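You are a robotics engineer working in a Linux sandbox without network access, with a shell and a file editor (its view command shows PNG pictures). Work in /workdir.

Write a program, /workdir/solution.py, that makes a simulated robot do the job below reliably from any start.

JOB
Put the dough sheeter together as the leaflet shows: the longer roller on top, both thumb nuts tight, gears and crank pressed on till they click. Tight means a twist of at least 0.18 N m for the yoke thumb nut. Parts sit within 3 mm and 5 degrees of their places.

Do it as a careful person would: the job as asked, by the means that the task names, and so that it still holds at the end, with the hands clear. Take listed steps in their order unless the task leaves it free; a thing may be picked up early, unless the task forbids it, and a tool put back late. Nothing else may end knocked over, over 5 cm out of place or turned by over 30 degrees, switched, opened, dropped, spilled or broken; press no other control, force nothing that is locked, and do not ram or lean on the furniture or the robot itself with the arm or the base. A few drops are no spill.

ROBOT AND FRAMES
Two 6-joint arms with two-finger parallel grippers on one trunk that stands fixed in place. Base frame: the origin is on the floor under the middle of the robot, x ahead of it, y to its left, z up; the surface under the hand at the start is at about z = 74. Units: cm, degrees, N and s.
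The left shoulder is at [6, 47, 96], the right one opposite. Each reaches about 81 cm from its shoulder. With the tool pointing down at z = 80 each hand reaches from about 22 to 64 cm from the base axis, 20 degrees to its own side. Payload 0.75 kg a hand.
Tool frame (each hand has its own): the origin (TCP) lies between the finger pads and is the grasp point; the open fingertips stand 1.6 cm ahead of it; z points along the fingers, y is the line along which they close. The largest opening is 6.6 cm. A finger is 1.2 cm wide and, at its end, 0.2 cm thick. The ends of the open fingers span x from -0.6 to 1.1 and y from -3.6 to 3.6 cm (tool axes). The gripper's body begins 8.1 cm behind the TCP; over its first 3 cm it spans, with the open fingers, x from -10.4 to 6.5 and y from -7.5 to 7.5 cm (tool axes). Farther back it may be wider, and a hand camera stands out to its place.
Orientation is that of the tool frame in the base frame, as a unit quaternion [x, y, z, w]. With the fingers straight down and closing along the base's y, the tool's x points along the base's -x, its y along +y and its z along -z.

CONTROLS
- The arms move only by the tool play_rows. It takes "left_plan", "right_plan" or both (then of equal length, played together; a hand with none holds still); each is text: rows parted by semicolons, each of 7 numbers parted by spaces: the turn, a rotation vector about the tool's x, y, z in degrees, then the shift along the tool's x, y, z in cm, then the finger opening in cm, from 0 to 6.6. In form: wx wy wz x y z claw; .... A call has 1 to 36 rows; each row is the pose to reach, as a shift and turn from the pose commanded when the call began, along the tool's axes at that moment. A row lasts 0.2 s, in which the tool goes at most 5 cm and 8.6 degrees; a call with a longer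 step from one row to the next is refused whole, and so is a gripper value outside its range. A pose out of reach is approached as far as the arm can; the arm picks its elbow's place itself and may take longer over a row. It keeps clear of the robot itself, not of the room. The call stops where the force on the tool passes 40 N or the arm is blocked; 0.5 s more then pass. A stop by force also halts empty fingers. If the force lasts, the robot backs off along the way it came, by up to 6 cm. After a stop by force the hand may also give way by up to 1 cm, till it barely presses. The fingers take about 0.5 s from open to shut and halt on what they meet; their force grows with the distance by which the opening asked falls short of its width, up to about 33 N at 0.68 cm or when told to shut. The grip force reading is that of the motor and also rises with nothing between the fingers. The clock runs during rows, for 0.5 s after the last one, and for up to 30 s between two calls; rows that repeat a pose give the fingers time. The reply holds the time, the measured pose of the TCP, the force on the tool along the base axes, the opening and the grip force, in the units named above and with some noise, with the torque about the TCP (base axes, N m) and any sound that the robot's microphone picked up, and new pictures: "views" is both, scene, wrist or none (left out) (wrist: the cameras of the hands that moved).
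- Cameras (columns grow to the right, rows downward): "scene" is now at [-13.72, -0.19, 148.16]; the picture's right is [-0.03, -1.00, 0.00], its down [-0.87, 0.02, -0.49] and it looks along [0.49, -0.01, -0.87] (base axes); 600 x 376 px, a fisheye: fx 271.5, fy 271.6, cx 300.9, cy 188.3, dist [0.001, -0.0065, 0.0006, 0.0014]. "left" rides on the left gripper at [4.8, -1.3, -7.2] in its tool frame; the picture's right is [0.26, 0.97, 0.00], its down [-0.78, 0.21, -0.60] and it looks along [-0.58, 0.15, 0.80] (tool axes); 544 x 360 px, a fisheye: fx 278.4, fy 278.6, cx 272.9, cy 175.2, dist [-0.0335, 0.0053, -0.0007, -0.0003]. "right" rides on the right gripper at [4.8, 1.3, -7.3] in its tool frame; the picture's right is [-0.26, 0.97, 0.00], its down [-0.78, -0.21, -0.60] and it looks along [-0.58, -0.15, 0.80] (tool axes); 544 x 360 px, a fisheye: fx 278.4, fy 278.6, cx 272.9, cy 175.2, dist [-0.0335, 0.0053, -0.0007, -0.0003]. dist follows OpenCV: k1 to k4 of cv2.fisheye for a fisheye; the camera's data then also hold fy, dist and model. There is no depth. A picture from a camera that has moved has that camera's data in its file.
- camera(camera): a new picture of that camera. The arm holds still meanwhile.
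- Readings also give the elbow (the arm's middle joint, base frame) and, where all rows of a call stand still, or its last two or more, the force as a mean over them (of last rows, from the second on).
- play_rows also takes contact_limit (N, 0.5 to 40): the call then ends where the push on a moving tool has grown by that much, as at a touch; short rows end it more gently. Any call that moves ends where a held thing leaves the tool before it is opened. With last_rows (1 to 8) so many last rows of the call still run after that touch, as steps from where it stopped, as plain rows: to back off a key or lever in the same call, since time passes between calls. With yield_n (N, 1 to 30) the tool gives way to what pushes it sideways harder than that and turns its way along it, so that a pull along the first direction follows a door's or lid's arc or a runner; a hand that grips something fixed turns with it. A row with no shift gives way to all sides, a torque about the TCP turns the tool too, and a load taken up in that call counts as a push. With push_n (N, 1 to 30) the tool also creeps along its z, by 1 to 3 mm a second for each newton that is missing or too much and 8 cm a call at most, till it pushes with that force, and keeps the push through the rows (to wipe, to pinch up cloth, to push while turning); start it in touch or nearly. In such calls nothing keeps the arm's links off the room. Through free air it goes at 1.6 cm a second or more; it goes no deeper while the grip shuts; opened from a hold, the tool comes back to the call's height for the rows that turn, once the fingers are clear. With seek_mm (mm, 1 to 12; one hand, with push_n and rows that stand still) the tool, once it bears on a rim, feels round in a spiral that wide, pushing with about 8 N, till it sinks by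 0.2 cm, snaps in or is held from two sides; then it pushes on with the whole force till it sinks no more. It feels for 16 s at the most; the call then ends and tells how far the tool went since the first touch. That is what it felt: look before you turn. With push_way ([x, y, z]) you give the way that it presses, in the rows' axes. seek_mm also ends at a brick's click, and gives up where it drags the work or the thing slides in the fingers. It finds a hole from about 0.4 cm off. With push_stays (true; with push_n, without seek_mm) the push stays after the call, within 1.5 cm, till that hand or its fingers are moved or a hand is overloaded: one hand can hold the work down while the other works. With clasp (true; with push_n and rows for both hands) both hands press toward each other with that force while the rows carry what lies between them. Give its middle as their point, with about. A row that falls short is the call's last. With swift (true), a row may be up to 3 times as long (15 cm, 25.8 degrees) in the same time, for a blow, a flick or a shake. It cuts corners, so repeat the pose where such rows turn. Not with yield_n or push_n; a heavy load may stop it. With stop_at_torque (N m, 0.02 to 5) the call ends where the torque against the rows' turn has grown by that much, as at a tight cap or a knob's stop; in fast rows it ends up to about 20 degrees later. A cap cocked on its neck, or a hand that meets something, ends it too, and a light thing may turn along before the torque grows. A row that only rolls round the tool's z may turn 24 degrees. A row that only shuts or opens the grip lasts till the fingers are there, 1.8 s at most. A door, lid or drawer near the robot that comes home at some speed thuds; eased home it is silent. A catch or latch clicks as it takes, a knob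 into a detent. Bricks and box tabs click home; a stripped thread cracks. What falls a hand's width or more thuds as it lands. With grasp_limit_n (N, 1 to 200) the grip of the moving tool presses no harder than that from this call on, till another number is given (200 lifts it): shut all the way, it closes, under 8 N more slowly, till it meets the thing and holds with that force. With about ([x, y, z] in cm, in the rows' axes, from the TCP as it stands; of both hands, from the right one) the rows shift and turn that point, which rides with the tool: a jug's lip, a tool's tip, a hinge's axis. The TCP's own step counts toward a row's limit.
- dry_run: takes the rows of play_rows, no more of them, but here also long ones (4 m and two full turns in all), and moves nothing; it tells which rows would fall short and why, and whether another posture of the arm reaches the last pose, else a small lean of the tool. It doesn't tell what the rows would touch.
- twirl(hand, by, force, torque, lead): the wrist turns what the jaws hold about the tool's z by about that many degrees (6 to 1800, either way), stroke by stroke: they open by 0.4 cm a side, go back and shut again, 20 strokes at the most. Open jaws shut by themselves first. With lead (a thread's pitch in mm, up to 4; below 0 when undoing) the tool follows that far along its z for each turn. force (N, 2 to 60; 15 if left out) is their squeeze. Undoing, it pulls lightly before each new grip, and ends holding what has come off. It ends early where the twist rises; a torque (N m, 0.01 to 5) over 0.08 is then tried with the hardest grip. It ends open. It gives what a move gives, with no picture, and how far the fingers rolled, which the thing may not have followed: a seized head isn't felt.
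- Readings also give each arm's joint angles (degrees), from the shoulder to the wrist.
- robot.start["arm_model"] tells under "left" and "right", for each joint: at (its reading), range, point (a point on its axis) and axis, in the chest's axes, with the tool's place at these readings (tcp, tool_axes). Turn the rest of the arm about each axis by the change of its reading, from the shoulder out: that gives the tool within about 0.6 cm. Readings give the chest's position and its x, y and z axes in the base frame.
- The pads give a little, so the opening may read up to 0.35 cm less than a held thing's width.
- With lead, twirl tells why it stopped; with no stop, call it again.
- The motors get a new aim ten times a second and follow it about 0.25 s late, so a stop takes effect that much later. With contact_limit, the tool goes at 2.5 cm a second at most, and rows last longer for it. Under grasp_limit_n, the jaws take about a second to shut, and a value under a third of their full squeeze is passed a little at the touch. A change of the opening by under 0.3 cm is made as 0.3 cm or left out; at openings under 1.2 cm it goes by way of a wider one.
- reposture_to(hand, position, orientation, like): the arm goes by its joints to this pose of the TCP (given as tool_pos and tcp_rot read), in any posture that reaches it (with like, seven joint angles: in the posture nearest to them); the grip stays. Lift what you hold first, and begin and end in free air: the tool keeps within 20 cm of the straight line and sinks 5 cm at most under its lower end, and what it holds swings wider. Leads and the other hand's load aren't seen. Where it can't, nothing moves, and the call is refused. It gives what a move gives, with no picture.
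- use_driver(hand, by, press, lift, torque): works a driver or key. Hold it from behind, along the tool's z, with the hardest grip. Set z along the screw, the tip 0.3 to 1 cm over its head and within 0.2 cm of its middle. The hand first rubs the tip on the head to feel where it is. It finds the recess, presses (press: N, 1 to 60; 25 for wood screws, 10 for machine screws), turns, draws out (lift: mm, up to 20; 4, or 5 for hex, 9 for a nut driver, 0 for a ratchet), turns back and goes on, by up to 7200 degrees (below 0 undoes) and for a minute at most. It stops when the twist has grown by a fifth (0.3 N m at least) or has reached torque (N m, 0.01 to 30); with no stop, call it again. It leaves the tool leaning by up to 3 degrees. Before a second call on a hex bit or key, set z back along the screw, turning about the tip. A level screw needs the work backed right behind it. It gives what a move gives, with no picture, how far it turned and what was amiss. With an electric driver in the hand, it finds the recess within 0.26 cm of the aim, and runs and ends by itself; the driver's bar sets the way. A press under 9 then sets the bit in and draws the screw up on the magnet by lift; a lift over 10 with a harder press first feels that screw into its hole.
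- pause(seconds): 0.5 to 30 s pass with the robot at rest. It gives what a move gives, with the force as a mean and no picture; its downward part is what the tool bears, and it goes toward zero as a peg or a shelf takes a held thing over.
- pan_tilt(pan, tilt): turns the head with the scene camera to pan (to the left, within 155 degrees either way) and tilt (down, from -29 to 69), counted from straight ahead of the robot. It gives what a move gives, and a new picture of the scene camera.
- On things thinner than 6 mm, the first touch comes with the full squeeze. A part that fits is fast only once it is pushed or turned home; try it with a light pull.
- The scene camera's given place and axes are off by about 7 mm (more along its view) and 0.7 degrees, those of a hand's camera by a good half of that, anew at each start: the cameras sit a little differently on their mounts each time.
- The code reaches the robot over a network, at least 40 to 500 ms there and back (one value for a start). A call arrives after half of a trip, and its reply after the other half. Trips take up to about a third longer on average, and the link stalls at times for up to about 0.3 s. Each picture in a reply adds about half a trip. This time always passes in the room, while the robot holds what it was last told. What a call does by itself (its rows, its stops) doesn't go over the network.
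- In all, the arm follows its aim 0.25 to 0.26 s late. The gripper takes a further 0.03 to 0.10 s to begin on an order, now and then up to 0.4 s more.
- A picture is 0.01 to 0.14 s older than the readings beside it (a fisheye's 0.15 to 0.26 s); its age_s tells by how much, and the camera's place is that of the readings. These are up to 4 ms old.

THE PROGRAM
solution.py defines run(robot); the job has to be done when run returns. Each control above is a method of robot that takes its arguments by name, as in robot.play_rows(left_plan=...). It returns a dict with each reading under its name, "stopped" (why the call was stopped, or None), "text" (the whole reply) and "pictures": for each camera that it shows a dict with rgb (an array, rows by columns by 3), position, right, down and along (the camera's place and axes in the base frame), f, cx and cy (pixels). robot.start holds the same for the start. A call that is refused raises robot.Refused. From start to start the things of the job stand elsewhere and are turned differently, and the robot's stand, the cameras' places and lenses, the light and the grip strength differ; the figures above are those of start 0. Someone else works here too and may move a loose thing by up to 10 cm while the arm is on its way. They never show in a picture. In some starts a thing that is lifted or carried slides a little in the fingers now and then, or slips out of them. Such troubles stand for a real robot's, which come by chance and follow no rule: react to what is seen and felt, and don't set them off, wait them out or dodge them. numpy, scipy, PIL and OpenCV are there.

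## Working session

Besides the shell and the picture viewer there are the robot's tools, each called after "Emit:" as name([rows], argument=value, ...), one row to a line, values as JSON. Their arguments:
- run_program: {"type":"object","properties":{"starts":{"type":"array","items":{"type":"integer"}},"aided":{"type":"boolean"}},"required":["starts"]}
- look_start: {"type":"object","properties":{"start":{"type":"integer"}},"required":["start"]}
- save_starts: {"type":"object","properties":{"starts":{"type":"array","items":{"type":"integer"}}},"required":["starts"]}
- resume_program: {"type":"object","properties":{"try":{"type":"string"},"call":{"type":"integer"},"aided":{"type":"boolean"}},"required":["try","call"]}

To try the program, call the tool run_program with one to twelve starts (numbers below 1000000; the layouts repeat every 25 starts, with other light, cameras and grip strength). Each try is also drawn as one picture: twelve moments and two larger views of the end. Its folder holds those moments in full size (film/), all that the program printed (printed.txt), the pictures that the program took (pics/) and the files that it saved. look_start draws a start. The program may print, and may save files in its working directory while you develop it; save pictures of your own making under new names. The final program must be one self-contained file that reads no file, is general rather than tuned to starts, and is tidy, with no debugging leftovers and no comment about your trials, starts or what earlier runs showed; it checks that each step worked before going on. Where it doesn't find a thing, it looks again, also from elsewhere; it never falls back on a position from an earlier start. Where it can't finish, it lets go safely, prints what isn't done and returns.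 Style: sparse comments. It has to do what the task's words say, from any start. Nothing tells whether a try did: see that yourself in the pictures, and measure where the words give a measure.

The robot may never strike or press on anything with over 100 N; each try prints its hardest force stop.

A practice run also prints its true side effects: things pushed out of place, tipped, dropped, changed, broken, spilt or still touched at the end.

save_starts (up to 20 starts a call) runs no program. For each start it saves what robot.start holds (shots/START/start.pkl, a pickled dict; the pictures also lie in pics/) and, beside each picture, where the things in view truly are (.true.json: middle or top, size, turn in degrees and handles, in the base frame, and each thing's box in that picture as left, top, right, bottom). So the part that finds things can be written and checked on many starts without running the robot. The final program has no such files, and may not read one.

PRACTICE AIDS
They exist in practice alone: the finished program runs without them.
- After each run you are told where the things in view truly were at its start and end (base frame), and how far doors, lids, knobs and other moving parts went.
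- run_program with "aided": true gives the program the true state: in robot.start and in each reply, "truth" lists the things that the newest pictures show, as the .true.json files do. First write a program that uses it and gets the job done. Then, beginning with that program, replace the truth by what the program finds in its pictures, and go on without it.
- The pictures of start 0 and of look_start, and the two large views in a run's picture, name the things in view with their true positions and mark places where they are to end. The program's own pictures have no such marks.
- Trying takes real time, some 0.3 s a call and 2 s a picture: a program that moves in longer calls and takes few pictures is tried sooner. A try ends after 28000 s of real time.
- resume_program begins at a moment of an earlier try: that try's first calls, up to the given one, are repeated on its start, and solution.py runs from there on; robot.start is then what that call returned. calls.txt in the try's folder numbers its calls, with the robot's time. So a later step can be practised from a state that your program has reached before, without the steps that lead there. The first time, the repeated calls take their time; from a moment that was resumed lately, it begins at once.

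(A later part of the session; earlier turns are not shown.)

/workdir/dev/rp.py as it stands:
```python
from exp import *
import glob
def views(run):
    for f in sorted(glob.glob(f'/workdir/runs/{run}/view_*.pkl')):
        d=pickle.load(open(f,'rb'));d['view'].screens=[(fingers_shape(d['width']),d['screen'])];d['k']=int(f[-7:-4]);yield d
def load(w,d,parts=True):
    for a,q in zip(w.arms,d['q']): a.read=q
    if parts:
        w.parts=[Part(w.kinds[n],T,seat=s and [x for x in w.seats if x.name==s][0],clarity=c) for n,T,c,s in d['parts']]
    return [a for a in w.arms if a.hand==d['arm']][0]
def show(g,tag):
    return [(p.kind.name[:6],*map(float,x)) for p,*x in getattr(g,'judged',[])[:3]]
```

```bash
cd /workdir; cat src/72_plan.py src/85_job.py
```

```text
# ---------------------------------------------------------------- choosing arm and grip

HOVER = 5.5
RELAY_COST = 12


def posture_cost(arm, q, load=0.0):
    room = slack(q - arm.offsets)
    strains = (10 - room) / 5, (60 - q[..., 2]) / 15, (shoulder_torque(q, load) - LIFT_LIMIT + 0.5) / 0.45
    return np.where(room > 1.2, (np.maximum(0, strains) ** 2).sum(0), np.inf)


@dataclass(eq=False)
class Site:
    """Poses of a part that serve alike, each with a cost; at a seat also with the shift that takes the part clear."""
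    poses: np.ndarray
    costs: np.ndarray
    seat: Seat = None
    outs: np.ndarray = None

    def exits(self, tools, i):
        """Tool poses from which to come and to which to go, the best first."""
        if self.seat:
            return [shift(self.outs[i]) @ tools]
        back = -tools[..., :3, 2]
        return [shift(far * unit(back + up * Z)) @ tools for far, up in ((HOVER, 0.3), (HOVER, 0), (HOVER, 3), (2.5, 0))]


def table_site(kind, pose, cost=0.0):
    return Site(pose @ kind.turns, np.full(len(kind.turns), cost))


def seat_site(seat, frame, turns=None):
    turns = next(t for t in (turns, seat.turns, seat.kind.turns) if t is not None)
    shorts = np.repeat(seat.shorts, len(turns))
    outs = -(seat.depth + 3 - shorts)[:, None] * (frame[:3, :3] @ seat.way)
    return Site(frame @ products(seat.short_by(seat.shorts), turns), 1.5 * shorts, seat, outs)


@dataclass
class Stance:
    """How an arm stands at a site: the part's pose, the tool's, and the tool's when it is clear."""
    cost: float = np.inf
    arm: Arm = None
    site: Site = None
    grip: Grips = None
    pose: np.ndarray = None
    tool: np.ndarray = None
    clear: np.ndarray = None


class Planner:
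    """Chooses how to take one part to its seat: straight, or by laying it down and gripping it anew."""

    def __init__(self, place, part):
        self.place, self.part, self.kind = place, part, part.kind
        self.obstacles, self.standing = place.obstacles(but=[part]), place.obstacles(but=[part], table=False)
        balls = hand_body(3.0).balls.reshape(-1, 4)
        self.hull = balls[ConvexHull(balls[:, :3]).vertices]

    def clears_table(self, tools):
        return (tools[..., 2, :3] @ self.hull[:, :3].T - self.hull[:, 3]).min(-1) + tools[..., 2, 3] > TABLE

    def reach_costs(self, arm, site, grips):
        """For each pose of the site and each grip, by the joints and the table alone."""
        tools = site.poses[:, None] @ grips
        costs = np.full(tools.shape[:2], np.inf)
        above = self.clears_table(tools)
        tools, i = tools[above], np.nonzero(above)[0]
        q, there = arm.chain.joints(tools), arm.chain.joints(site.exits(tools, i)[-1])
        shunned = sum(7 * np.exp(-(norm(tools[:, :3, :3] - T[:3, :3], axis=(1, 2)) / 0.5) ** 2) * (norm((tools - T)[:, :3, 3], axis=1) < 4)
                      for T in self.place.mishaps)
        strain = posture_cost(arm, np.array([q, there]), self.kind.weight * (1.25 if site.seat else 1)).max(0)
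        costs[above] = np.where(np.abs(there - q).max(-1) < 50, site.costs[i] + shunned + strain, np.inf)
        return costs

    def stance(self, arm, site, grip):
        """The best pose of the site that leaves room for the hand."""
        costs = self.reach_costs(arm, site, grip.tools[None])[:, 0]
        body = hand_body(round(grip.widths + (0.5 if site.seat else SPARE), 1))
        order = [i for i in np.argsort(costs) if np.isfinite(costs[i])]
        tools = site.poses @ grip.tools
        best = Stance()
        for i in itertools.compress(order, self.obstacles.hand_gap(body, tools[order], 0.2) > 0.1):
            for k, clear in enumerate(site.exits(tools[i], i)):
                if costs[i] + k >= best.cost:
                    break
                way = glide(tools[i], clear, 1.0)
                q = arm.chain.joints(way)
                if slack(q - arm.offsets).min() < 1 or self.obstacles.gap(arm.chain, body, q, 0.2).min() < 0.1:
                    continue
                cost = costs[i] + k
                if not site.seat:
                    if self.kind.solid.hand_gap(body, inverse(site.poses[i]) @ glide(tools[i], clear, 0.3)[:12], 0.1).min() < 0.03:
                        continue
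                    swept = self.standing.nearest(carry(way[1:] @ inverse(grip.tools), self.kind.outline[::5]))
                    cost += 6 * (1 - self.standing.hand_gap(body, way, 1.0).min()) ** 2 + 15 * (swept.min() < 0)
                if cost < best.cost:
                    best = Stance(cost, arm, site, grip, site.poses[i], tools[i], clear)
        return best

    def random_tools(self, count):
        """Tool poses, in the part's axes, that have the fingertips somewhere in it."""
        rng = self.place.rng
        points = carry(self.part.pose, self.kind.outline[rng.integers(len(self.kind.outline), size=(count, 2))].mean(1))
        points[:, 2] = rng.uniform(TABLE + 0.2, np.maximum(points[:, 2], TABLE + 0.6))
        return (inverse(self.part.pose) @ shift(points) @ spin(Z, rng.uniform(0, 360, count)) @ spin(X, 180 + rng.normal(0, 12, count))
                @ spin(Y, rng.uniform(-70, 60, count)) @ shift(-TIP))

    def makeshift_grips(self, count):
        """Random grips, for a part that lies awkwardly."""
        pose = self.part.pose
        site, found = Site(pose[None], np.zeros(1)), NO_GRIPS
        for some in np.array_split(self.random_tools(count), count // 4000):
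            for arm in self.place.arms:
                grips = self.kind.makeshift_grips(some[np.isfinite(self.reach_costs(arm, site, some)[0])][:400])
                grips = grips[grips.gaps(self.obstacles, pose, SPARE, 0.2) > 0.1]
                found += grips[grips.gaps(self.kind.solid, EYE, SPARE, 0.1) > 0.05]
            if len(found) > 300:
                break
        return found[np.argsort(found.costs)[:120]]

    def relay_sites(self, count):
        """Free places on the table, mostly where both arms reach; dearer where a missing part may lie."""
        place, rng, kind, n = self.place, self.place.rng, self.kind, 60 * count
        spots = np.c_[rng.uniform([23, -45], [60, 45], (n, 2)), np.full(n, TABLE)]
        far = np.max([norm(spots - arm.chain.base[:3, 3], axis=1) for arm in place.arms], 0)
        spots = spots[rng.random(n) < np.where(far < 66, 1, 0.08)]
        rests = np.array(kind.rests)[np.maximum(0, rng.integers(-2, len(kind.rests), len(spots)))]
        poses = shift(spots) @ spin(Z, rng.uniform(0, 360, len(spots))) @ rests
        points = kind.outline[::len(kind.outline) // 30]
        inner, unsure = ~fatten(~place.top, 2), fatten(place.suspicion() > 0.1, 1) & (not place.complete())
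        free = (T for T in poses if self.standing.nearest(carry(T, points)).min() > 3 and place.cell_values(inner, carry(T, points)).all())
        return [table_site(kind, T, 8 * place.cell_values(unsure, carry(T, points)).mean()) for T in itertools.islice(free, count)]

    def search(self, sites, grips, holder=None):
        """The cheapest chain of grips from the first site to the last: its cost and its first two stances.

        With a holder, the part is in that arm's hand, by the last of the grips.
        """
        arms = self.place.arms
        holds = list(itertools.product(arms, range(len(grips))))
        costs = np.array([np.concatenate([self.reach_costs(arm, site, grips.tools).min(0) for arm in arms]) for site in sites])
        fees = np.array([RELAY_COST + 0.03 * norm((site.poses[0] - sites[-1].poses[0])[:3, 3]) for site in sites[:-1]] + [0])
        costs[-1, np.tile(grips.costs, len(arms)) >= MAKESHIFT] = np.inf
        stances = {}
        if holder:
            hold = holds.index((holder, len(grips) - 1))
            costs[:, np.arange(len(holds)) % len(grips) == len(grips) - 1] += np.where(np.array(arms) == holder, 0, np.inf)
            costs[0] = np.where(np.arange(len(holds)) == hold, 0, np.inf)
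            stances[0, hold] = None
        for _ in range(1500):
            ahead = np.r_[np.full(len(sites) - 1, np.inf), 0]
            for _ in range(4):
                onward = (costs + (ahead + fees)[:, None])[1:]
                totals = costs + np.tile(grips.costs, len(arms)) + onward.min(0)
                ahead[:-1] = totals[:-1].min(1)
            if not np.isfinite(ahead[0]):
                break
            chain, at = [], 0
            while at != len(sites) - 1 and len(chain) < 8:
                hold = totals[at].argmin()
                chain += [(at, hold), (1 + onward[:, hold].argmin(), hold)]
                at = chain[-1][0]
            unchecked = [link for link in chain[:1] + chain[:0:-1] if link not in stances]
            if not unchecked:
                return ahead[0], stances[chain[0]], stances[chain[1]]
            for at, hold in unchecked:
                arm, k = holds[hold]
                stances[at, hold] = self.stance(arm, sites[at], grips[k])
                costs[at, hold] = stances[at, hold].cost
                if stances[at, hold].pose is None:
                    break
        return np.inf, None, None

    def fetch(self, seat):
        """The cost of bringing the part from the table to the seat, and how to take it up."""
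        start, goal, grips = table_site(self.kind, self.part.pose), seat_site(seat, self.place.frame), self.kind.grips
        best = self.search([start, goal], grips)
        for relays, samples, good in ((60, 12000, RELAY_COST), (120, 120000, 1e3)):
            if best[0] > good:
                found = self.search([start, *self.relay_sites(relays), goal], grips + self.makeshift_grips(samples))
                best = min(best, found, key=lambda plan: plan[0])
        return best

    def onward(self, arm, seat):
        """Where to take the part that an arm holds: to its seat, or to a place on the table."""
        firm = self.part.steady and self.kind.holds_firmly(inverse(self.part.grasp))
        held = self.part.grip(arm.width, 0 if firm else MAKESHIFT)
        goal = seat_site(seat, self.place.frame)
        stance = self.stance(arm, goal, held) if firm else Stance()
        for relays in (80, 240):
            if stance.cost > 2 * RELAY_COST:
                found = self.search([goal, *self.relay_sites(relays), goal], self.kind.grips + held[None], arm)
                stance = found[2] or stance
                if found[2]:
                    break
        return stance

    def aside(self, arm):
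        """Where to lay down the part that an arm holds, and be done with it."""
        held = self.part.grip(arm.width)
        return min([Stance()] + [self.stance(arm, site, held) for site in self.relay_sites(60)], key=lambda stance: stance.cost)


# ---------------------------------------------------------------- the job

class Assembly(Checking):
    def pick_up(self, seat):
        """Ends with a part for the seat in a hand."""
        for attempt in range(8):
            self.look_for(self.kinds.values(), min(self.patience, 6))
            self.patience = 6 * self.complete()
            if not any(part.certain for part in self.loose(seat.kind)):
                self.look_for([seat.kind], 15)
            plans = [(Planner(self, part).fetch(seat), part) for part in self.loose(seat.kind) if part.certain]
            if not plans:
                raise Setback(f'no {seat.kind.name} was found')
            (cost, first, second), part = min(plans, key=lambda plan: plan[0][0])
            if part.kind.colour != 'steel' and cost > AWKWARD + 10 * self.raked.count(seat):
                self.raked.append(seat)
                self.rake_out(part)
                continue
            if first is None:
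                raise Setback(f'the {seat.kind.name} cannot be reached')
            say(seat.name, 'cost', cost, first.arm.hand, 'direct' if second.site.seat else 'relay', part.centre, 't', self.robot.t, 'call', self.robot.n)  # dbg
            ready = self.hover(part, first)
            if ready:
                return self.take(*ready)
            if not any(norm(other.centre - part.centre) > 0.8 for other in self.loose(seat.kind)):
                self.mishaps.append(first.tool)
        raise Setback(f'no {seat.kind.name} could be taken up')

    def bring(self, seat):
        """Ends with a part for the seat in a hand, just before the seat."""
        if any(part.kind is not seat.kind for part in self.held.values()):
            self.lay_aside()
        for _ in range(8):
            if not self.held:
                self.pick_up(seat)
            (arm, part), = self.held.items()
            stance = Planner(self, part).onward(arm, seat)
            if stance.pose is None:
                raise Setback(f'there is no place to take the {part.kind.name} to')
            if not stance.site.seat:
                self.lay(stance)
                continue
            self.move(arm, arm.chain.joints(stance.clear), rest=2)
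            view = arm.look()
            if self.check_hold(arm, view):
                return Approach(arm, part, stance, self.frame_near(view, seat), self.frame)
        raise Setback(f'the {seat.name} could not be brought to the frame')

    def put_in(self, approach):
        arm, part, seat = approach.arm, approach.part, approach.seat
        say('  short', approach.short, 'z', arm.tool[:3, 2], arm.hand)  # dbg
        part.seat, part.home = seat, shift(seat.thread * Z) @ self.frame @ approach.home
        arm.way_out = approach.tool(seat.depth + 2)
        self.mishaps.append(approach.tool(approach.short))
        approach.line_up(seat.catches[0])
        for catch in seat.catches:
            approach.feel_past(catch)
        if seat.snaps:
            approach.press_home()
        elif not seat.thread:
            approach.lower()
        say('  down', approach.left, approach.offset, arm.reading('wrist_force'))  # dbg
        self.mishaps.pop()
        self.let_go(arm, arm.width + 0.6)
        part.pose = part.home
        if abs(arm.tool[:3, 1] @ self.frame[:3, :3] @ seat.way) > 0.15:
            arm.way_out = arm.way_out @ shift(-2.5 * Z)
            arm.slide(arm.tool @ shift(-2.5 * Z))
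        arm.back_out()
        if not self.seated(part, arm):
            raise Setback(f'the {seat.name} is not down in its seat')

    def tighten(self, nut):
        home = self.frame @ nut.seat.pose
        turning = Turning(*best_stroke(self, nut, home))
        arm, above = turning.arm, shift(3 * Z) @ turning.tools[0]
        say('tighten', arm.hand, above[:3, 2], turning.angles[-1])  # dbg
        self.go(arm, arm.chain.joints(above), NUT_OPENING)
        pose = self.read_seat(arm.look(), arm, nut)
        height, tight = self.shortfall(nut.seat, nut.pose if pose is None else pose), False
        arm.way_out = above
        for _ in range(int(4 + 8 * 360 / turning.angles[-1])):
            turned, resisted = turning.run_down(height)
            height -= PITCH * turned / 360
            nut.pose = shift(max(height, 0) * Z) @ home
            tight = resisted and height < 0.3 and turning.twist_home()
            if tight:
                break
        arm.back_out()
        if not tight:
            raise Setback(f'the {nut.seat.name} is not tight')
        nut.pose = home
        if not self.seated(nut, arm, thread=0):
            raise Setback(f'the {nut.seat.name} is not down on its yoke')

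    def fit(self, seat):
        if seat.name == 'red gear':
            mate = self.occupant(self.seats[self.seats.index(seat) - 1])
            phase = untwist(inverse(self.frame @ mate.seat.pose) @ mate.pose)[5]
            seat.turns = spin(Z, 18 - phase) @ turns_about(Z, 36)
        part = self.occupant(seat)
        if part and not self.seated(part):
            self.take_back(part)
        if not self.occupant(seat):
            self.put_in(self.bring(seat))
        if seat.thread:
            self.tighten(self.occupant(seat))

    def persist(self, step, *arguments, tries=7):
        """Repeats a step until it has worked."""
        for left in reversed(range(tries)):
            try:
                self.recover()
                return step(*arguments)
            except (Setback, self.robot.Refused) as setback:
                note('SETBACK', *[a.name for a in arguments], str(setback).split(';')[0][-70:], 'call', self.robot.n)  # dbg
                if not left:
                    raise Setback(str(setback)) from None

    def assemble(self):
        if self.calibration is None:
            self.persist(self.set_up, tries=3)
        for seat in self.seats:
            if seat not in self.done:
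                keep(self, f's{self.seats.index(seat)}')  # dbg
                if seat.name == 'left yoke':
                    with contextlib.suppress(Setback):
                        self.persist(self.gather, tries=3)
                self.persist(self.fit, seat)
                self.done.append(seat)

    def clear_hands(self):
        """Lays down what a hand still holds, and draws both arms back."""
        self.lay_aside()
        for arm in self.arms:
            self.park(arm)


def run(robot):
    job = Assembly(robot)
    try:
        job.assemble()
        print('The dough sheeter is put together.')
    except Setback as setback:
        print(f'Stopped, since {setback}. Not done:', ', '.join(seat.name for seat in job.seats if seat not in job.done))
    try:
        job.persist(job.clear_hands, tries=4)
    except Setback as setback:
        print(f'The hands are not clear: {setback}.')
```

```bash
cd /workdir; cat src/80_handle.py src/82_nuts.py src/83_check.py
```

```text
# ---------------------------------------------------------------- taking, laying down, putting in

class Handling(Survey):
    def widest(self, part, stance):
        """The widest opening, up to a generous one, with which the hand gets to the part."""
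        obstacles, way, width = self.obstacles(but=[part]), glide(stance.clear, stance.tool, 1.0), float(stance.grip.widths)
        spares = [s for s in (2.4, 1.8, 1.2) if width + s <= OPEN]
        return width + next((s for s in spares if obstacles.hand_gap(hand_body(round(width + s, 1)), way, 0.3).min() > 0.12), SPARE)

    def hover(self, part, stance):
        """Looks at a part from where its taking begins. Returns part and stance as they now are, if they still serve."""
        arm = stance.arm
        self.go(arm, arm.chain.joints(stance.clear), self.widest(part, stance))
        found = self.observe(arm.look(), arm, part)
        say('  hover', found and untwist(inverse(shift(part.centre)) @ found.pose @ inverse(part.pose) @ shift(part.centre)), found and found.clarity, len(self.parts))  # dbg
        if found is None or norm(found.centre - part.centre) > 0.8:
            return None
        poses = found.pose @ found.kind.turns
        pose = poses[norm(poses - stance.pose, axis=(1, 2)).argmin()]
        fresh = Planner(self, found).stance(arm, Site(pose[None], np.zeros(1)), stance.grip)
        if fresh.pose is None or norm((fresh.clear - stance.clear)[:3, 3]) > 2:
            return None
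        return found, fresh

    def take(self, part, stance):
        arm, opening = stance.arm, self.widest(part, stance)
        if abs(opening - arm.opening) > 0.1:
            arm.grip(opening)
        arm.way_out = stance.clear
        self.mishaps.append(stance.tool)
        arm.slide(stance.tool, pace=1.2, contact_limit=20)
        arm.settle(stance.tool, [0.15, 0.15, 0.1, 2, 2, 2], tries=3)
        say('  at part', err(arm, stance.tool), 'open', arm.opening)  # dbg
        if norm(carry(arm.tool, TIP) - carry(stance.tool, TIP)) > 0.5:
            raise Setback(f'the fingers did not get round the {part.kind.name}')
        if stance.grip.costs >= MAKESHIFT:
            arm.grip(0, force=6)
        arm.grip(0)
        say('  width', arm.width, 'of', stance.grip.widths, 'z', arm.tool[:3, 2], arm.reading('wrist_force'))  # dbg
        if arm.width < 0.15 or abs(arm.width + 0.1 - stance.grip.widths) > (0.45 if stance.grip.costs < MAKESHIFT else 1):
            arm.grip(opening)
            raise Setback(f'the {part.kind.name} is not gripped as meant')
        self.mishaps.pop()
        part.seat, part.clicked = None, False
        centring = shift(-carry(inverse(arm.tool) @ stance.tool, TIP)[1] * Y)
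        part.grasp, self.held[arm], arm.load = centring @ inverse(arm.tool) @ part.pose, part, part.kind.weight
        if shoulder_torque(arm.chain.joints(np.array([stance.tool, stance.clear])), arm.load).max() > LIFT_LIMIT:
            self.heave(arm)
        else:
            arm.back_out(pace=1.5)
        self.check_hold(arm, arm.look())

    def heave(self, arm):
        """Lifts a load that lies too far out for the shoulder: the elbow raises it and the wrist draws it in."""
        obstacles, body = self.obstacles(), self.body(arm)
        bent = arm.q - min(11, arm.q[2] - 21) * np.eye(6)[2]
        raised = arm.chain.joints(shift((arm.chain.links(bent)[3] - arm.chain.links(arm.q)[3])[:3, 3]) @ arm.tool)
        q = raised + self.rng.uniform([0, 0, -4, -30, 0, -30], [0, 0, 25, 30, 75, 30], (600, 6))
        q = q[slack(q) > 2]
        costs = np.maximum(shoulder_torque(q, arm.load), LIFT_LIMIT - 0.4) + 0.002 * norm(q - raised, axis=1)
        path = next((way for way in (joint_line(raised, end) for end in q[costs.argsort()])
                     if obstacles.gap(arm.chain, body, way[::-1], 1.3).min() > 1.2), [raised])
        say('  heave', arm.q, raised, path[-1], shoulder_torque(np.array([arm.q, path[-1]]), arm.load))  # dbg
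        arm.follow(np.vstack([joint_line(arm.q, raised), path]), pace=1.5, rest=2)
        arm.way_out = None

    def check_hold(self, arm, view):
        """Whether the held part still sits in the fingers as it did; its grasp is brought up to date."""
        part, tips = self.held[arm], arm.tool @ shift(TIP)
        shape, expected, others = part.kind.shape, arm.tool @ part.grasp, self.scenery()
        log_view(self, view, arm, None, 'hold')  # dbg
        if arm.width < 0.15:
            raise Setback(f'the {part.kind.name} is not in the fingers')
        firm = fit_edges([view], shape, expected, [0.05, 0.03, 0.02, 0.3, 0.3, 0.6], tips, others, (4, 3, 2))
        moves = tips @ twist(lattice(np.arange(-0.8, 0.81, 0.1), [0], np.arange(-0.3, 1.01, 0.1), [0], np.arange(-42, 43, 6), [0])) @ inverse(tips)
        fits = []
        for guess in tips @ spin(Y, np.array([0, 60, -60, 120, -120, 180])) @ inverse(tips) @ expected:
            fits += [fit_edges([view], shape, T, [0.15, 0.04, 0.15, 1, 5, 1], tips, others, (4, 3, 2))
                     for T in [guess] + rank_moves(view, shape, guess, moves, others)]
            loose = max(fits, key=lambda fit: fit.quality)
            if max(firm.quality, loose.quality) > 0.45:
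                break
        slid = loose.quality > 1.2 * firm.quality
        for _ in range(3 * slid):
            loose = max(loose, fit_edges([view], shape, loose.pose, [0.3, 0.04, 0.3, 2, 5, 2], tips, others, (7, 4, 3, 2)),
                        key=lambda fit: fit.quality)
        say('  hold', 'SLID' if slid else '', untwist(inverse(tips) @ firm.pose @ inverse(expected) @ tips), 'q', firm.quality, '| loose', untwist(inverse(tips) @ loose.pose @ inverse(expected) @ tips), loose.quality)  # dbg
        part.pose, part.steady = (loose.pose, loose.quality > 0.52) if slid else (firm.pose, firm.quality > 0.35)
        part.grasp = inverse(arm.tool) @ part.pose
        dbg('hold', view, [(shape, part.pose)], carry(tips, np.zeros(3)), 120)  # dbg
        return part.steady and not slid

    def let_go(self, arm, opening):
        part = self.held.pop(arm)
        part.pose, arm.load = arm.tool @ part.grasp, 0.0
        arm.grip(opening)

    def lay(self, stance):
        arm = stance.arm
        part = self.held[arm]
        self.move(arm, arm.chain.joints(stance.clear))
        arm.way_out = stance.clear
        arm.slide(shift(0.4 * Z) @ stance.tool, pace=1.2)
        arm.slide(shift(-0.15 * Z) @ stance.tool, pace=0.3)
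        say('  laid', stance.pose[:3, 3], err(arm, stance.tool), arm.reading('wrist_force'))  # dbg
        self.let_go(arm, self.widest(part, stance) + 0.1)
        part.pose = stance.pose
        arm.back_out()
        self.observe(arm.look(), arm, part)

    def lay_aside(self):
        for arm, part in list(self.held.items()):
            stance = Planner(self, part).aside(arm)
            if stance.pose is None:
                raise Setback(f'there is no place to lay the {part.kind.name} down')
            self.lay(stance)

    def give_up(self, arm):
        """Opens the hand. A part that was entering its seat is looked for there first, any other on the table."""
        part = self.held[arm]
        self.let_go(arm, arm.width + 0.6)
        if part.seat:
            part.pose = part.home
        else:
            self.forget(part)

    def recover(self):
        """After a setback: backs out into free air. A hand that stays caught lets go."""
        for arm in self.arms:
            for attempt in range(4):
                if arm in self.held and (arm.width < 0.15 or attempt == 2):
                    self.give_up(arm)
                if arm.way_out is None:
                    break
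                try:
                    arm.back_out()
                except Setback:
                    arm.resume()
            arm.way_out = None
        for part in self.held.values():
            part.seat = None

    def frame_near(self, view, seat):
        """The frame's pose as this picture has it, which makes up for what the calibration leaves."""
        about = self.frame @ shift(seat.short_by(seat.catches[0].distance)[:3, 3])
        others = [(part.kind.shape, part.pose) for part in self.parts if part.seat or part in self.held.values()]
        fit = fit_edges([view], self.frame_shape, self.frame, [0.1, 0.1, 0.03, 0.15, 0.15, 0.2], about, others, (4, 3, 2))
        say('  frame', untwist(inverse(about) @ fit.pose @ inverse(self.frame) @ about), 'q', fit.quality, fit.support)  # dbg
        return fit.pose if fit.quality > 0.45 else self.frame


class Approach:
    """A held part on its way into a seat. Distances count back from the seat, twists are in the frame's axes."""

    def __init__(self, arm, part, stance, frame, nominal):
        self.arm, self.part, self.seat, self.frame = arm, part, stance.site.seat, frame
        planned, centre = inverse(nominal) @ stance.pose, part.kind.shape.centre
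        self.short = (carry(self.seat.pose, centre) - carry(planned, centre)) @ self.seat.way
        self.home = shift(self.short * self.seat.way) @ planned
        self.origin = self.seat.pose[:3, 3]

    def tool(self, distance, sway=np.zeros(6)):
        return (self.frame @ shift(self.origin - distance * self.seat.way) @ twist(sway) @ shift(-self.origin)
                @ self.home @ inverse(self.part.grasp))

    @property
    def offset(self):
        """How the part stands off its seat, as a twist."""
        return untwist(shift(-self.origin) @ inverse(self.frame) @ self.arm.tool @ self.part.grasp @ inverse(self.home) @ shift(self.origin))

    @property
    def left(self):
        return -self.offset[:3] @ self.seat.way

    def line_up(self, catch):
        along, before = np.abs(self.seat.way), self.tool(catch.distance + 0.4, catch.lean + np.zeros(6))
        self.arm.slide(before, pace=1.2)
        self.arm.settle(before, np.r_[0.08 + 0.17 * along, 1 - 0.2 * along], self.frame[:3, :3],
                        carry(self.part.grasp @ inverse(self.home), self.origin), tries=3)
        say('  lined up', self.offset)  # dbg

    def snags(self, catch):
        say('  feel', catch.distance, 'left', self.left, self.offset, self.arm.reading('wrist_force'))  # dbg
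        return self.left > catch.distance - catch.sink

    def feel_past(self, catch):
        """Presses on. A part that snags is swayed, then drawn back and offered anew a little to one side."""
        turn = np.radians(np.arange(0, 361, 30))
        circle = np.c_[np.cos(turn), np.sin(turn), np.sin(2 * turn)] @ catch.sways
        for aside in [np.zeros(6), *0.17 * circle[[6, 0, 3, 9]]]:
            lean = catch.lean + aside
            if aside.any() or self.left > catch.distance + 0.8:
                self.arm.slide(self.tool(catch.distance + 0.3, lean), pace=0.8, rest=int(aside.any()))
            self.arm.slide(self.tool(catch.distance - catch.press, lean), pace=0.35)
            drift = (self.offset - lean)[:3] * (self.seat.way == 0)
            lean[:3] -= np.clip(drift, -0.3, 0.3)
            for radius in (0.1, 0.18, 0.26)[:2 if aside.any() else 3]:
                if not self.snags(catch):
                    return
                if norm(drift) < 0.55:
                    self.arm.follow(self.arm.chain.joints(self.tool(catch.distance - catch.press, lean + radius * circle)), pace=0.14)
            if not self.snags(catch):
                return
            if norm(drift) > 1:
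                break
        raise Setback(f'the {self.seat.name} does not go in')

    def lower(self):
        """Takes the part down to its seat, or to where it is dropped from."""
        goal = self.short if self.short > 0.1 else -0.25
        for more in (0, 0.4):
            self.arm.slide(self.tool(goal - more), pace=0.7)
            if self.left < self.short + 0.35:
                return
        raise Setback(f'the {self.seat.name} does not go down')

    def press_home(self):
        """Pushes straight and ever harder until the part snaps on."""
        arm, way, trim = self.arm, self.frame[:3, :3] @ self.seat.way, np.zeros(3)
        arm.sounds.clear()
        arm.slide(self.tool(0.05), pace=0.5)
        for force in (9, 16, 21, 25, 29, 33, 37):
            if arm.heard('snap', 'click'):
                break
            felt = arm.push(force * way + trim, carry(self.frame, self.origin))
            say('  press', force, felt, self.offset, arm.sounds)  # dbg
            trim += np.clip(0.5 * (force * way - felt), -2, 2)
        arm.play([arm.slack_aim()])
        self.part.clicked = arm.heard('snap', 'click')
        if not self.part.clicked:
            raise Setback(f'the {self.seat.name} did not click')


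def err(arm, goal, pt=TIP): return np.r_[carry(arm.tool, pt) - carry(goal, pt), untwist(arm.tool @ inverse(goal))[3:]]  # dbg


# ---------------------------------------------------------------- turning a nut

NUT_OPENING = 4.2
TIGHT = 0.28
STROKE_STEP = 4


def best_stroke(place, nut, home):
    """The arm that turns the nut fastest, and its tool poses round the stud, clockwise from above.

    The fingertips stay well above the yoke, since the arm sinks a little as it turns.
    """
    obstacles, body = place.obstacles(but=[nut]), hand_body(NUT_OPENING)
    strokes = []
    for arm, tilt in itertools.product(place.arms, TILTS):
        tools = home @ spin(Z, -np.arange(0, 720, STROKE_STEP)) @ grip_poses(0.55 * Z, X, -Z, np.array([tilt]), 0.3)
        q, above = arm.chain.joints(tools), arm.chain.joints(shift(3 * Z) @ tools)
        good = np.maximum(posture_cost(arm, q), posture_cost(arm, above)) < 5
        good[1:] &= np.abs(np.diff(q, axis=0)).max(1) < 4 * STROKE_STEP
        good[good] = obstacles.gap(arm.chain, body, q[good], 0.3) > 0.15 if good.any() else []
        runs = [list(run) for ok, run in itertools.groupby(range(len(good)), good.__getitem__) if ok]
        run = max(runs, key=len, default=[])[:81 if tilt == 0 else 36]
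        if len(run) > 10:
            seconds = 5 + 2 * travel(q[run][1:], q[run][:-1]).sum()
            strokes.append((seconds / len(run), arm, tools[run]))
    if not strokes:
        raise Setback('no hand can turn the thumb nut')
    return min(strokes, key=lambda stroke: stroke[0])[1:]


class Turning:
    """A hand at a nut. Angles count along its stroke."""

    def __init__(self, arm, lowest):
        self.arm, self.lowest, self.tools = arm, lowest, lowest
        self.angles = STROKE_STEP * np.arange(len(lowest))

    def angle(self):
        middle = len(self.tools) // 2
        return self.angles[middle] - untwist(self.arm.tool @ inverse(self.tools[middle]))[5]

    def sweep(self, angle, speed, **options):
        """Turns at speed degrees a row. Tells whether something resisted."""
        steps = np.linspace(self.angle(), angle, int(abs(angle - self.angle()) / STROKE_STEP) + 2)[1:]
        path = np.column_stack([np.interp(steps, self.angles, q) for q in self.arm.chain.joints(self.tools).T])
        try:
            self.arm.follow(path, speed / 2.1, **options)
        except Stopped as stop:
            say('  ', stop)  # dbg
            return True
        return False

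    def grip(self, height):
        arm = self.arm
        self.tools = shift(0.7 * np.clip(height, 0, THREAD) * Z) @ self.lowest
        if norm((arm.tool - self.tools[0])[:3, 3]) > 0.8:
            arm.slide(self.tools[0], pace=1.2)
        arm.settle(self.tools[0], [0.16, 0.16, 0.14, 1.2, 1.2, 8], tries=3)
        say('  at', err(arm, self.tools[0]))  # dbg
        arm.grip(0)

    def release(self):
        """Opens and goes back; fingers that have slipped off the nut rise first."""
        arm = self.arm
        if arm.width < 2.2:
            arm.slide(shift(1.5 * Z) @ arm.tool)
            self.tools = shift(1.5 * Z) @ self.lowest
        arm.grip(NUT_OPENING)
        if self.sweep(0, 8, stop_at_torque=0.2):
            arm.slide(shift(1.5 * Z) @ arm.tool)

    def run_down(self, height):
        """One stroke. Returns how far it turned, and whether the nut resisted."""
        self.grip(height)
        resisted = self.arm.width > 2.2 and self.sweep(self.angles[-1], 6.5, stop_at_torque=0.12)
        turned = self.angle()
        say('  turned', turned, self.arm.width, self.arm.reading('ft_torque'), self.arm.reading('wrist_force'), err(self.arm, self.tools[0])[:3], self.arm.reply['t'])  # dbg
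        self.release()
        return turned, resisted

    def twist_home(self):
        """Turns on in small steps, and tells whether the nut took the full twist."""
        self.grip(0)
        twists = []
        for angle in np.arange(6, 37, 6):
            if self.arm.width < 2.2 or self.sweep(angle, 2) or min(twists[-2:], default=0) > TIGHT:
                break
            twists.append(self.arm.reading('ft_torque')[2])
            say('  twist', angle, self.angle(), self.arm.reading('ft_torque'), self.arm.reading('wrist_force'), self.arm.width)  # dbg
        self.release()
        return max(twists, default=0) > TIGHT


# ---------------------------------------------------------------- checking a seat

class Checking(Raking):
    def colour_of(self, view, arm, part, others):
        """How much of what the picture should show of a part has its colour."""
        glance = self.glance(view, arm)
        if glance is None:
            return 0
        pixels = np.argwhere(glance.silhouette(part.kind.painted, part.pose))[:, ::-1]
        pixels = pixels[view.inside(pixels)][::len(pixels) // 300 + 1]
        if not len(pixels):
            return 0
        reach = norm(part.centre - view.eye) + np.linspace(-1, 1, 100) * part.kind.shape.radius
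        points = view.eye + view.rays(pixels)[:, None] * reach[:, None]
        inside = part.kind.solid.nearest(carry(inverse(part.pose), points)) < 0
        shown = inside.any(1) & ~view.hidden(points[np.arange(len(points)), inside.argmax(1)], others)
        return view.lookup(glance.shares[part.kind.colour], pixels[shown]).sum() / (shown.sum() + 5)

    def read_seat(self, view, arm, part):
        """The pose of a part in its seat, or on the way into it, if the picture plainly shows it there."""
        seat, shape = part.seat, part.kind.shape
        log_view(self, view, arm, part, 'seated')  # dbg
        tweak = self.frame_near(view, seat) @ inverse(self.frame)
        others = [(other, tweak @ T) for other, T in self.scenery([part])]
        axes = tweak @ self.frame @ shift(seat.pose[:3, 3])
        along = np.abs(seat.way)
        turns = np.arange(-180, 180, 4) if seat.kind.name == 'crank' else np.arange(-16, 17, 4) if seat.snaps else [0]
        steps = lattice(np.arange(-0.75, seat.depth + 0.3, 0.15), turns)
        moves = axes @ twist(np.c_[-steps[:, :1] * seat.way, steps[:, 1:] * along]) @ inverse(axes)
        spread = np.r_[0.04 + 0.16 * along, 0.7 + 4 * seat.snaps * along]
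        fits = [fit_edges([view], shape, T, spread, axes, others, (4, 3, 2))
                for T in [tweak @ part.pose] + rank_moves(view, shape, tweak @ part.home, moves, others)]
        fit = max(fits, key=lambda fit: fit.quality + 0.08 * (fit is fits[0]))
        colour = self.colour_of(view, arm, Part(part.kind, fit.pose), others)
        say('  seated', fit.quality, fit.support, colour, 'short', self.shortfall(seat, inverse(tweak) @ fit.pose))  # dbg
        if fit.support > 25 and (fit.quality > 0.66 or fit.quality + colour ** 2 / 2 > 0.8):
            return inverse(tweak) @ fit.pose
        return None

    def shortfall(self, seat, pose):
        middle = seat.kind.shape.centre * (Z if seat.snaps else 1)
        return (carry(seat.pose, middle) - carry(inverse(self.frame) @ pose, middle)) @ seat.way

    def view_seat(self, part):
        """Brings a camera to where it sees much of a seated part, from the side. Returns the arm."""
        shape, others, fingers, choices = part.kind.shape, self.scenery([part]), fingers_shape(OPEN), []
        for arm in self.arms:
            for q in self.viewpoints(arm, np.tile(part.centre, (1500, 1)), (16, 26), lowest=15)[:25]:
                tool = arm.chain.tool(q)
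                view = arm.lens.copy(tool @ arm.mount, None)
                view.screens = [(fingers, tool)]
                *_, rate, weights = view.edges(shape, part.pose, others)
                choices.append((np.abs(rate @ self.frame[:3, :3] @ part.seat.way) @ weights / (15 + travel(arm.q, q)), arm, q))
        if not choices:
            raise Setback(f'the {part.seat.name} cannot be looked at')
        _, arm, q = max(choices, key=lambda choice: choice[0])
        self.go(arm, q, OPEN)
        return arm

    def seated(self, part, arm=None, thread=1):
        """Looks whether a part is down in its seat, a nut but for its thread. One that is not there at all is lost."""
        seat, stuck = part.seat, []
        for look in range(5):
            arm = arm if arm and not look else self.view_seat(part)
            pose = self.read_seat(arm.look(), arm, part)
            if pose is None:
                continue
            if part.clicked or (self.shortfall(seat, pose) < 0.38 + thread * seat.thread and not seat.snaps):
                part.pose = part.pose @ spin(Z, seat.snaps * untwist(inverse(part.pose) @ pose)[5])
                return True
            stuck.append(pose)
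            if len(stuck) == 2:
                part.pose = pose
                return False
        self.forget(part)
        raise Setback(f'the {seat.name} is not in its seat')

    def take_back(self, part):
        """Draws a stuck part out again."""
        seat, planner, turns = part.seat, Planner(self, part), part.kind.turns
        out = -(seat.depth + 3 - self.shortfall(seat, part.pose)) * self.frame[:3, :3] @ seat.way
        site = Site(part.pose @ turns, np.zeros(len(turns)), seat, np.tile(out, (len(turns), 1)))
        stance = min((planner.stance(arm, site, grip) for arm in self.arms for grip in part.kind.grips),
                     key=lambda stance: stance.cost + (stance.grip.costs if stance.arm else 0))
        if stance.arm is None:
            raise Setback(f'the {seat.name} is stuck out of reach')
        self.go(stance.arm, stance.arm.chain.joints(stance.clear), self.widest(part, stance))
        self.take(part, stance)
```

```bash
cd /workdir/dev; cat h5.py h9.py exp.py; cat ../runs/036_start4/printed.txt | head -40
```

```text
from rp import *
lib.say=lambda *a:None
CASES=(('032_start4','s7','top bearing',(64,-2)),('032_start8','s9','yoke',(61,-2)),('035_start24','s9','yoke',(54,7)),('035_start23','s7','top bearing',(64,-1)),('030_start3','s1','bottom bearing',(60,9)),('035_start0','s14','crank',(57,-8)),('034_start14','s2','yoke',(64,5)),('034_start18','s1','crank',(64,-12)),('034_start18','s1','top bearing',(61,3)),('032_start21','s4','middle bearing',(55,-15)),('032_start17','s9','yoke',(23,-13)),('035_start11','s7','yoke',(24,4)),('032_start1','s2','yoke',(67,-14)),('035_start13','s4','middle bearing',(60,12)))
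def case(k):
    run,ck,name,at=CASES[k]
    w=resume(f'{run}/ck_{ck}.pkl',None);c=w.loose(w.kinds[name]);w.mishaps=[]
    return w,min(c,key=lambda p:norm(p.centre[:2]-at))
if __name__=='__main__':
  for k in eval(sys.argv[1]):
    w,p=case(k);t=time.time();pl=Planner(w,p);seat=[s for s in w.seats if s.kind is p.kind][-1]
    cost,a,b=pl.fetch(seat)
    print(k,CASES[k][0],p.kind.name,p.centre.round(1),'frame',w.frame[:2,3].round(),'yaw',round(untwist(p.pose)[5]),'ease',round(pl.ease(p.centre),3),'cost',np.round(cost),a and (a.arm.hand,round(float(a.grip.costs)),round(a.cost),a.tool[:3,2].round(1)),round(time.time()-t),'s',flush=True)
from h6 import *
ims=[]
for k in eval(sys.argv[1]):
  w,p=case(k);m=Map(w,p,10);K=w.kinds['yoke'];im=m.scene(f'{k} {p.kind.name}');seat=[s for s in w.seats if s.kind is p.kind][-1]
  for step in range(int(sys.argv[4])):
    t=time.time();pl=Pusher(w,p);t1=time.time()-t;res=[]
    for tilt in eval(sys.argv[3]):
        if tilt is None: res.append((pl.by_finger(),None,None));continue
        g=grip_poses([0,-3,0.3],np.sign(tilt)*X,-Z,np.array([tilt]))[0]
        for arm in w.arms: res.append((pl.by_rake(arm,K,inverse(g),1.8),g,tilt))
    push,g,tilt=max(res,key=lambda r:r[0].gain);txt=' '.join('%.1f'%r[0].gain for r in res);far=pl.remoteness(p.pose);cost=np.inf
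    if push.stops:
        p.pose=push.pose;cost=Planner(w,p).fetch(seat)[0];txt+=f' cost after {cost:.0f}'
        m.dots(carry(push.pose,p.kind.outline),(255,0,255))
        for T,col in zip(push.stops[1:3],((255,0,0),(0,0,255))):
            if g is not None: m.dots(carry(T@inverse(g),K.outline),col,0)
        txt+=f' {push.arm.hand} z {push.stops[1][:3,2].round(1)} rake {g is not None and (push.stops[1]@inverse(g))[:3,1].round(1)} move {(push.stops[2]-push.stops[1])[:2,3].round(1)}'
    print(k,p.kind.name,'far %.1f |'%far,txt,'%.0f/%.0f s'%(t1,time.time()-t),flush=True)
    if cost<36 or not push.stops: break
  ims.append(m.im);cv2.imwrite('../tmp/'+sys.argv[2]+'.png',tile(list(ims),4))
from devtools import *
n_dbg=[0];n_view=[0]
def dbg(name,view,items,at,half=80):
    n_dbg[0]+=1;cv2.imwrite(f'dbg_{n_dbg[0]:03d}_{name}.png',draw(view,items,at=at,half=half,size=380))
def pack(parts): return [(p.kind.name,p.pose,p.clarity,p.seat and p.seat.name) for p in parts]
def log_view(w,view,arm,target,tag):
    n_view[0]+=1;v=copy.copy(view);v.cache={};v.screens=[];held=w.held.get(arm)
    if tag!='table' or target: lib.say(f'  [view {n_view[0]} {tag}]')
    pickle.dump(dict(view=v,tag=tag,arm=arm.hand,width=arm.width,screen=view.screens[0][1],q=[a.read for a in w.arms],parts=pack(w.parts),target=target and w.parts.index(target),held=held and (w.parts.index(held),held.grasp),n=w.robot.n),open(f'view_{n_view[0]:03d}.pkl','wb'))
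def keep(w,name): save(w,name)
def fmt(a): return [np.round(x,2) if isinstance(x,(float,np.floating)) else x for x in a]
def say(*a):
    with open('log.txt','a') as f: print(*fmt(a),file=f)
def note(*a): say(*a);print(*fmt(a),flush=True)
def hook(): lib.dbg=dbg;lib.log_view=log_view;lib.keep=keep;lib.say=say;lib.note=note
def start(robot):
    hook();return Assembly(Proxy(robot))
def job(w):
    import traceback,resource
    try: w.assemble();note('DONE')
    except Exception as e: note('FAILED',repr(e),'call',w.robot.n);say(traceback.format_exc());print(traceback.format_exc().splitlines()[-3][-90:]) if not isinstance(e,Setback) else 0
    try: w.persist(w.clear_hands,tries=4)
    except Exception as e: note('NOT CLEAR',repr(e));say(traceback.format_exc())
    note('t',w.robot.t,'cpu',round(time.process_time()),'views',n_view[0],'MB',resource.getrusage(0).ru_maxrss//1000)
def resume(path,robot):
    if robot is not None: hook()
    w=restore('/workdir/runs/'+path,robot);K=make_kinds();S=make_seats(K)
    for p in w.parts:
        p.kind=K[p.kind.name];p.seat=p.seat and [s for s in S if s.name==p.seat.name][0]
    w.done=[s for s in S if s.name in [x.name for x in getattr(w,'done',[])]]
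    w.kinds,w.seats=K,S;w.raked=[]
    ys=CELLS[0,w.top.sum(0)>20,1];w.flanks=np.array([ys.min(initial=-58)-3,ys.max(initial=58)+3])
    return w
def extra(arm): return arm.reply['text'].split('head pan')[1].split('\n')[1:]
def compare(w,P,verbose=False):
    out=[];bad=0
    off=np.median([min((p.centre-t.centre for p in w.parts if p.kind.name==t.kind.name),key=norm,default=np.zeros(3)) for t in P],0)
    for t in P:
        c=[p for p in w.parts if p.kind.name==t.kind.name and norm(p.centre-t.centre)<2.5]
        if not c: out.append(f'{t.kind.name}:MISSING');bad+=1;continue
        p=c[0];d=untwist(inverse(t.pose)@p.pose@p.kind.turns);a=norm(d[:,3:],axis=1).min();e=norm(p.centre-t.centre-off)
        if a>8 or e>.6: bad+=1
        if a>8 or e>.6 or verbose: out.append(f'{t.kind.name}:{e:.1f}/{a:.0f}/c{p.clarity:.0f}')
    out+=[f'EXTRA {p.kind.name} {p.centre[:2].round()}' for p in w.parts if not any(p.kind.name==t.kind.name and norm(p.centre-t.centre)<2.5 for t in P)]
    return f'bad {bad} off {off} '+' '.join(out)
  push top bearing [64.   -1.98 75.7 ] 2.05 True ('left', array([ 0.36, -4.85]), array([64.83, -5.57, 75.7 ])) call 241
SETBACK right top bearing no yoke could be taken for a rake call 278
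  push top bearing [64.   -1.98 75.7 ] 1.95 True ('left', array([ 3.09, -4.07]), array([66.73, -2.51, 75.7 ])) call 278
SETBACK right top bearing rm stopped: stopped in row 8 (left hand): the held thing left the tool call 285
  push top bearing [64.   -1.98 75.7 ] 2.18 True ('left', array([ 1.51, -3.73]), array([64.81, -5.37, 75.7 ])) call 291
  push top bearing [64.   -1.98 75.7 ] 2.12 False ('left', array([ 4.8 , -0.29]), array([66.91, -3.4 , 75.7 ])) call 312
  push top bearing [67.98 -2.85 75.68] 0 True None call 321
  push top bearing [67.98 -2.85 75.68] 1.13 True ('left', array([-0.01, -3.81]), array([68.24, -5.  , 75.68])) call 328
  push top bearing [67.98 -2.85 75.68] 1.34 False ('left', array([ 0.33, -3.26]), array([68.36, -5.18, 75.68])) call 336
  push top bearing [68.38 -4.98 75.7 ] 0 True None call 347
  push top bearing [68.38 -4.98 75.7 ] 0 True None call 353
  push top bearing [68.38 -4.98 75.7 ] 0 True None call 353
  push top bearing [68.38 -4.98 75.7 ] 0 True None call 353
  push top bearing [68.38 -4.98 75.7 ] 0 True None call 353
  push top bearing [68.38 -4.98 75.7 ] 0 True None call 353
  push top bearing [68.38 -4.98 75.7 ] 0 True None call 353
SETBACK right top bearing no top bearing could be taken up call 353
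  push top bearing [68.38 -4.98 75.7 ] 0 True None call 353
  push top bearing [68.38 -4.98 75.7 ] 0 True None call 353
  push top bearing [68.38 -4.98 75.7 ] 0 True None call 353
  push top bearing [68.38 -4.98 75.7 ] 0 True None call 353
  push top bearing [68.38 -4.98 75.7 ] 0 True None call 353
  push top bearing [68.38 -4.98 75.7 ] 0 True None call 353
  push top bearing [68.38 -4.98 75.7 ] 0 True None call 353
  push top bearing [68.38 -4.98 75.7 ] 0 True None call 353
SETBACK right top bearing no top bearing could be taken up call 353
  push top bearing [68.38 -4.98 75.7 ] 0 True None call 353
  push top bearing [68.38 -4.98 75.7 ] 0 True None call 353
  push top bearing [68.38 -4.98 75.7 ] 0 True None call 353
  push top bearing [68.38 -4.98 75.7 ] 0 True None call 353
  push top bearing [68.38 -4.98 75.7 ] 0 True None call 353
  push top bearing [68.38 -4.98 75.7 ] 0 True None call 353
  push top bearing [68.38 -4.98 75.7 ] 0 True None call 353
  push top bearing [68.38 -4.98 75.7 ] 0 True None call 353
SETBACK right top bearing no top bearing could be taken up call 353
  push top bearing [68.38 -4.98 75.7 ] 0 True None call 353
  push top bearing [68.38 -4.98 75.7 ] 0 True None call 353
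  push top bearing [68.38 -4.98 75.7 ] 0 True None call 353
  push top bearing [68.38 -4.98 75.7 ] 0 True None call 353
  push top bearing [68.38 -4.98 75.7 ] 0 True None call 353
```

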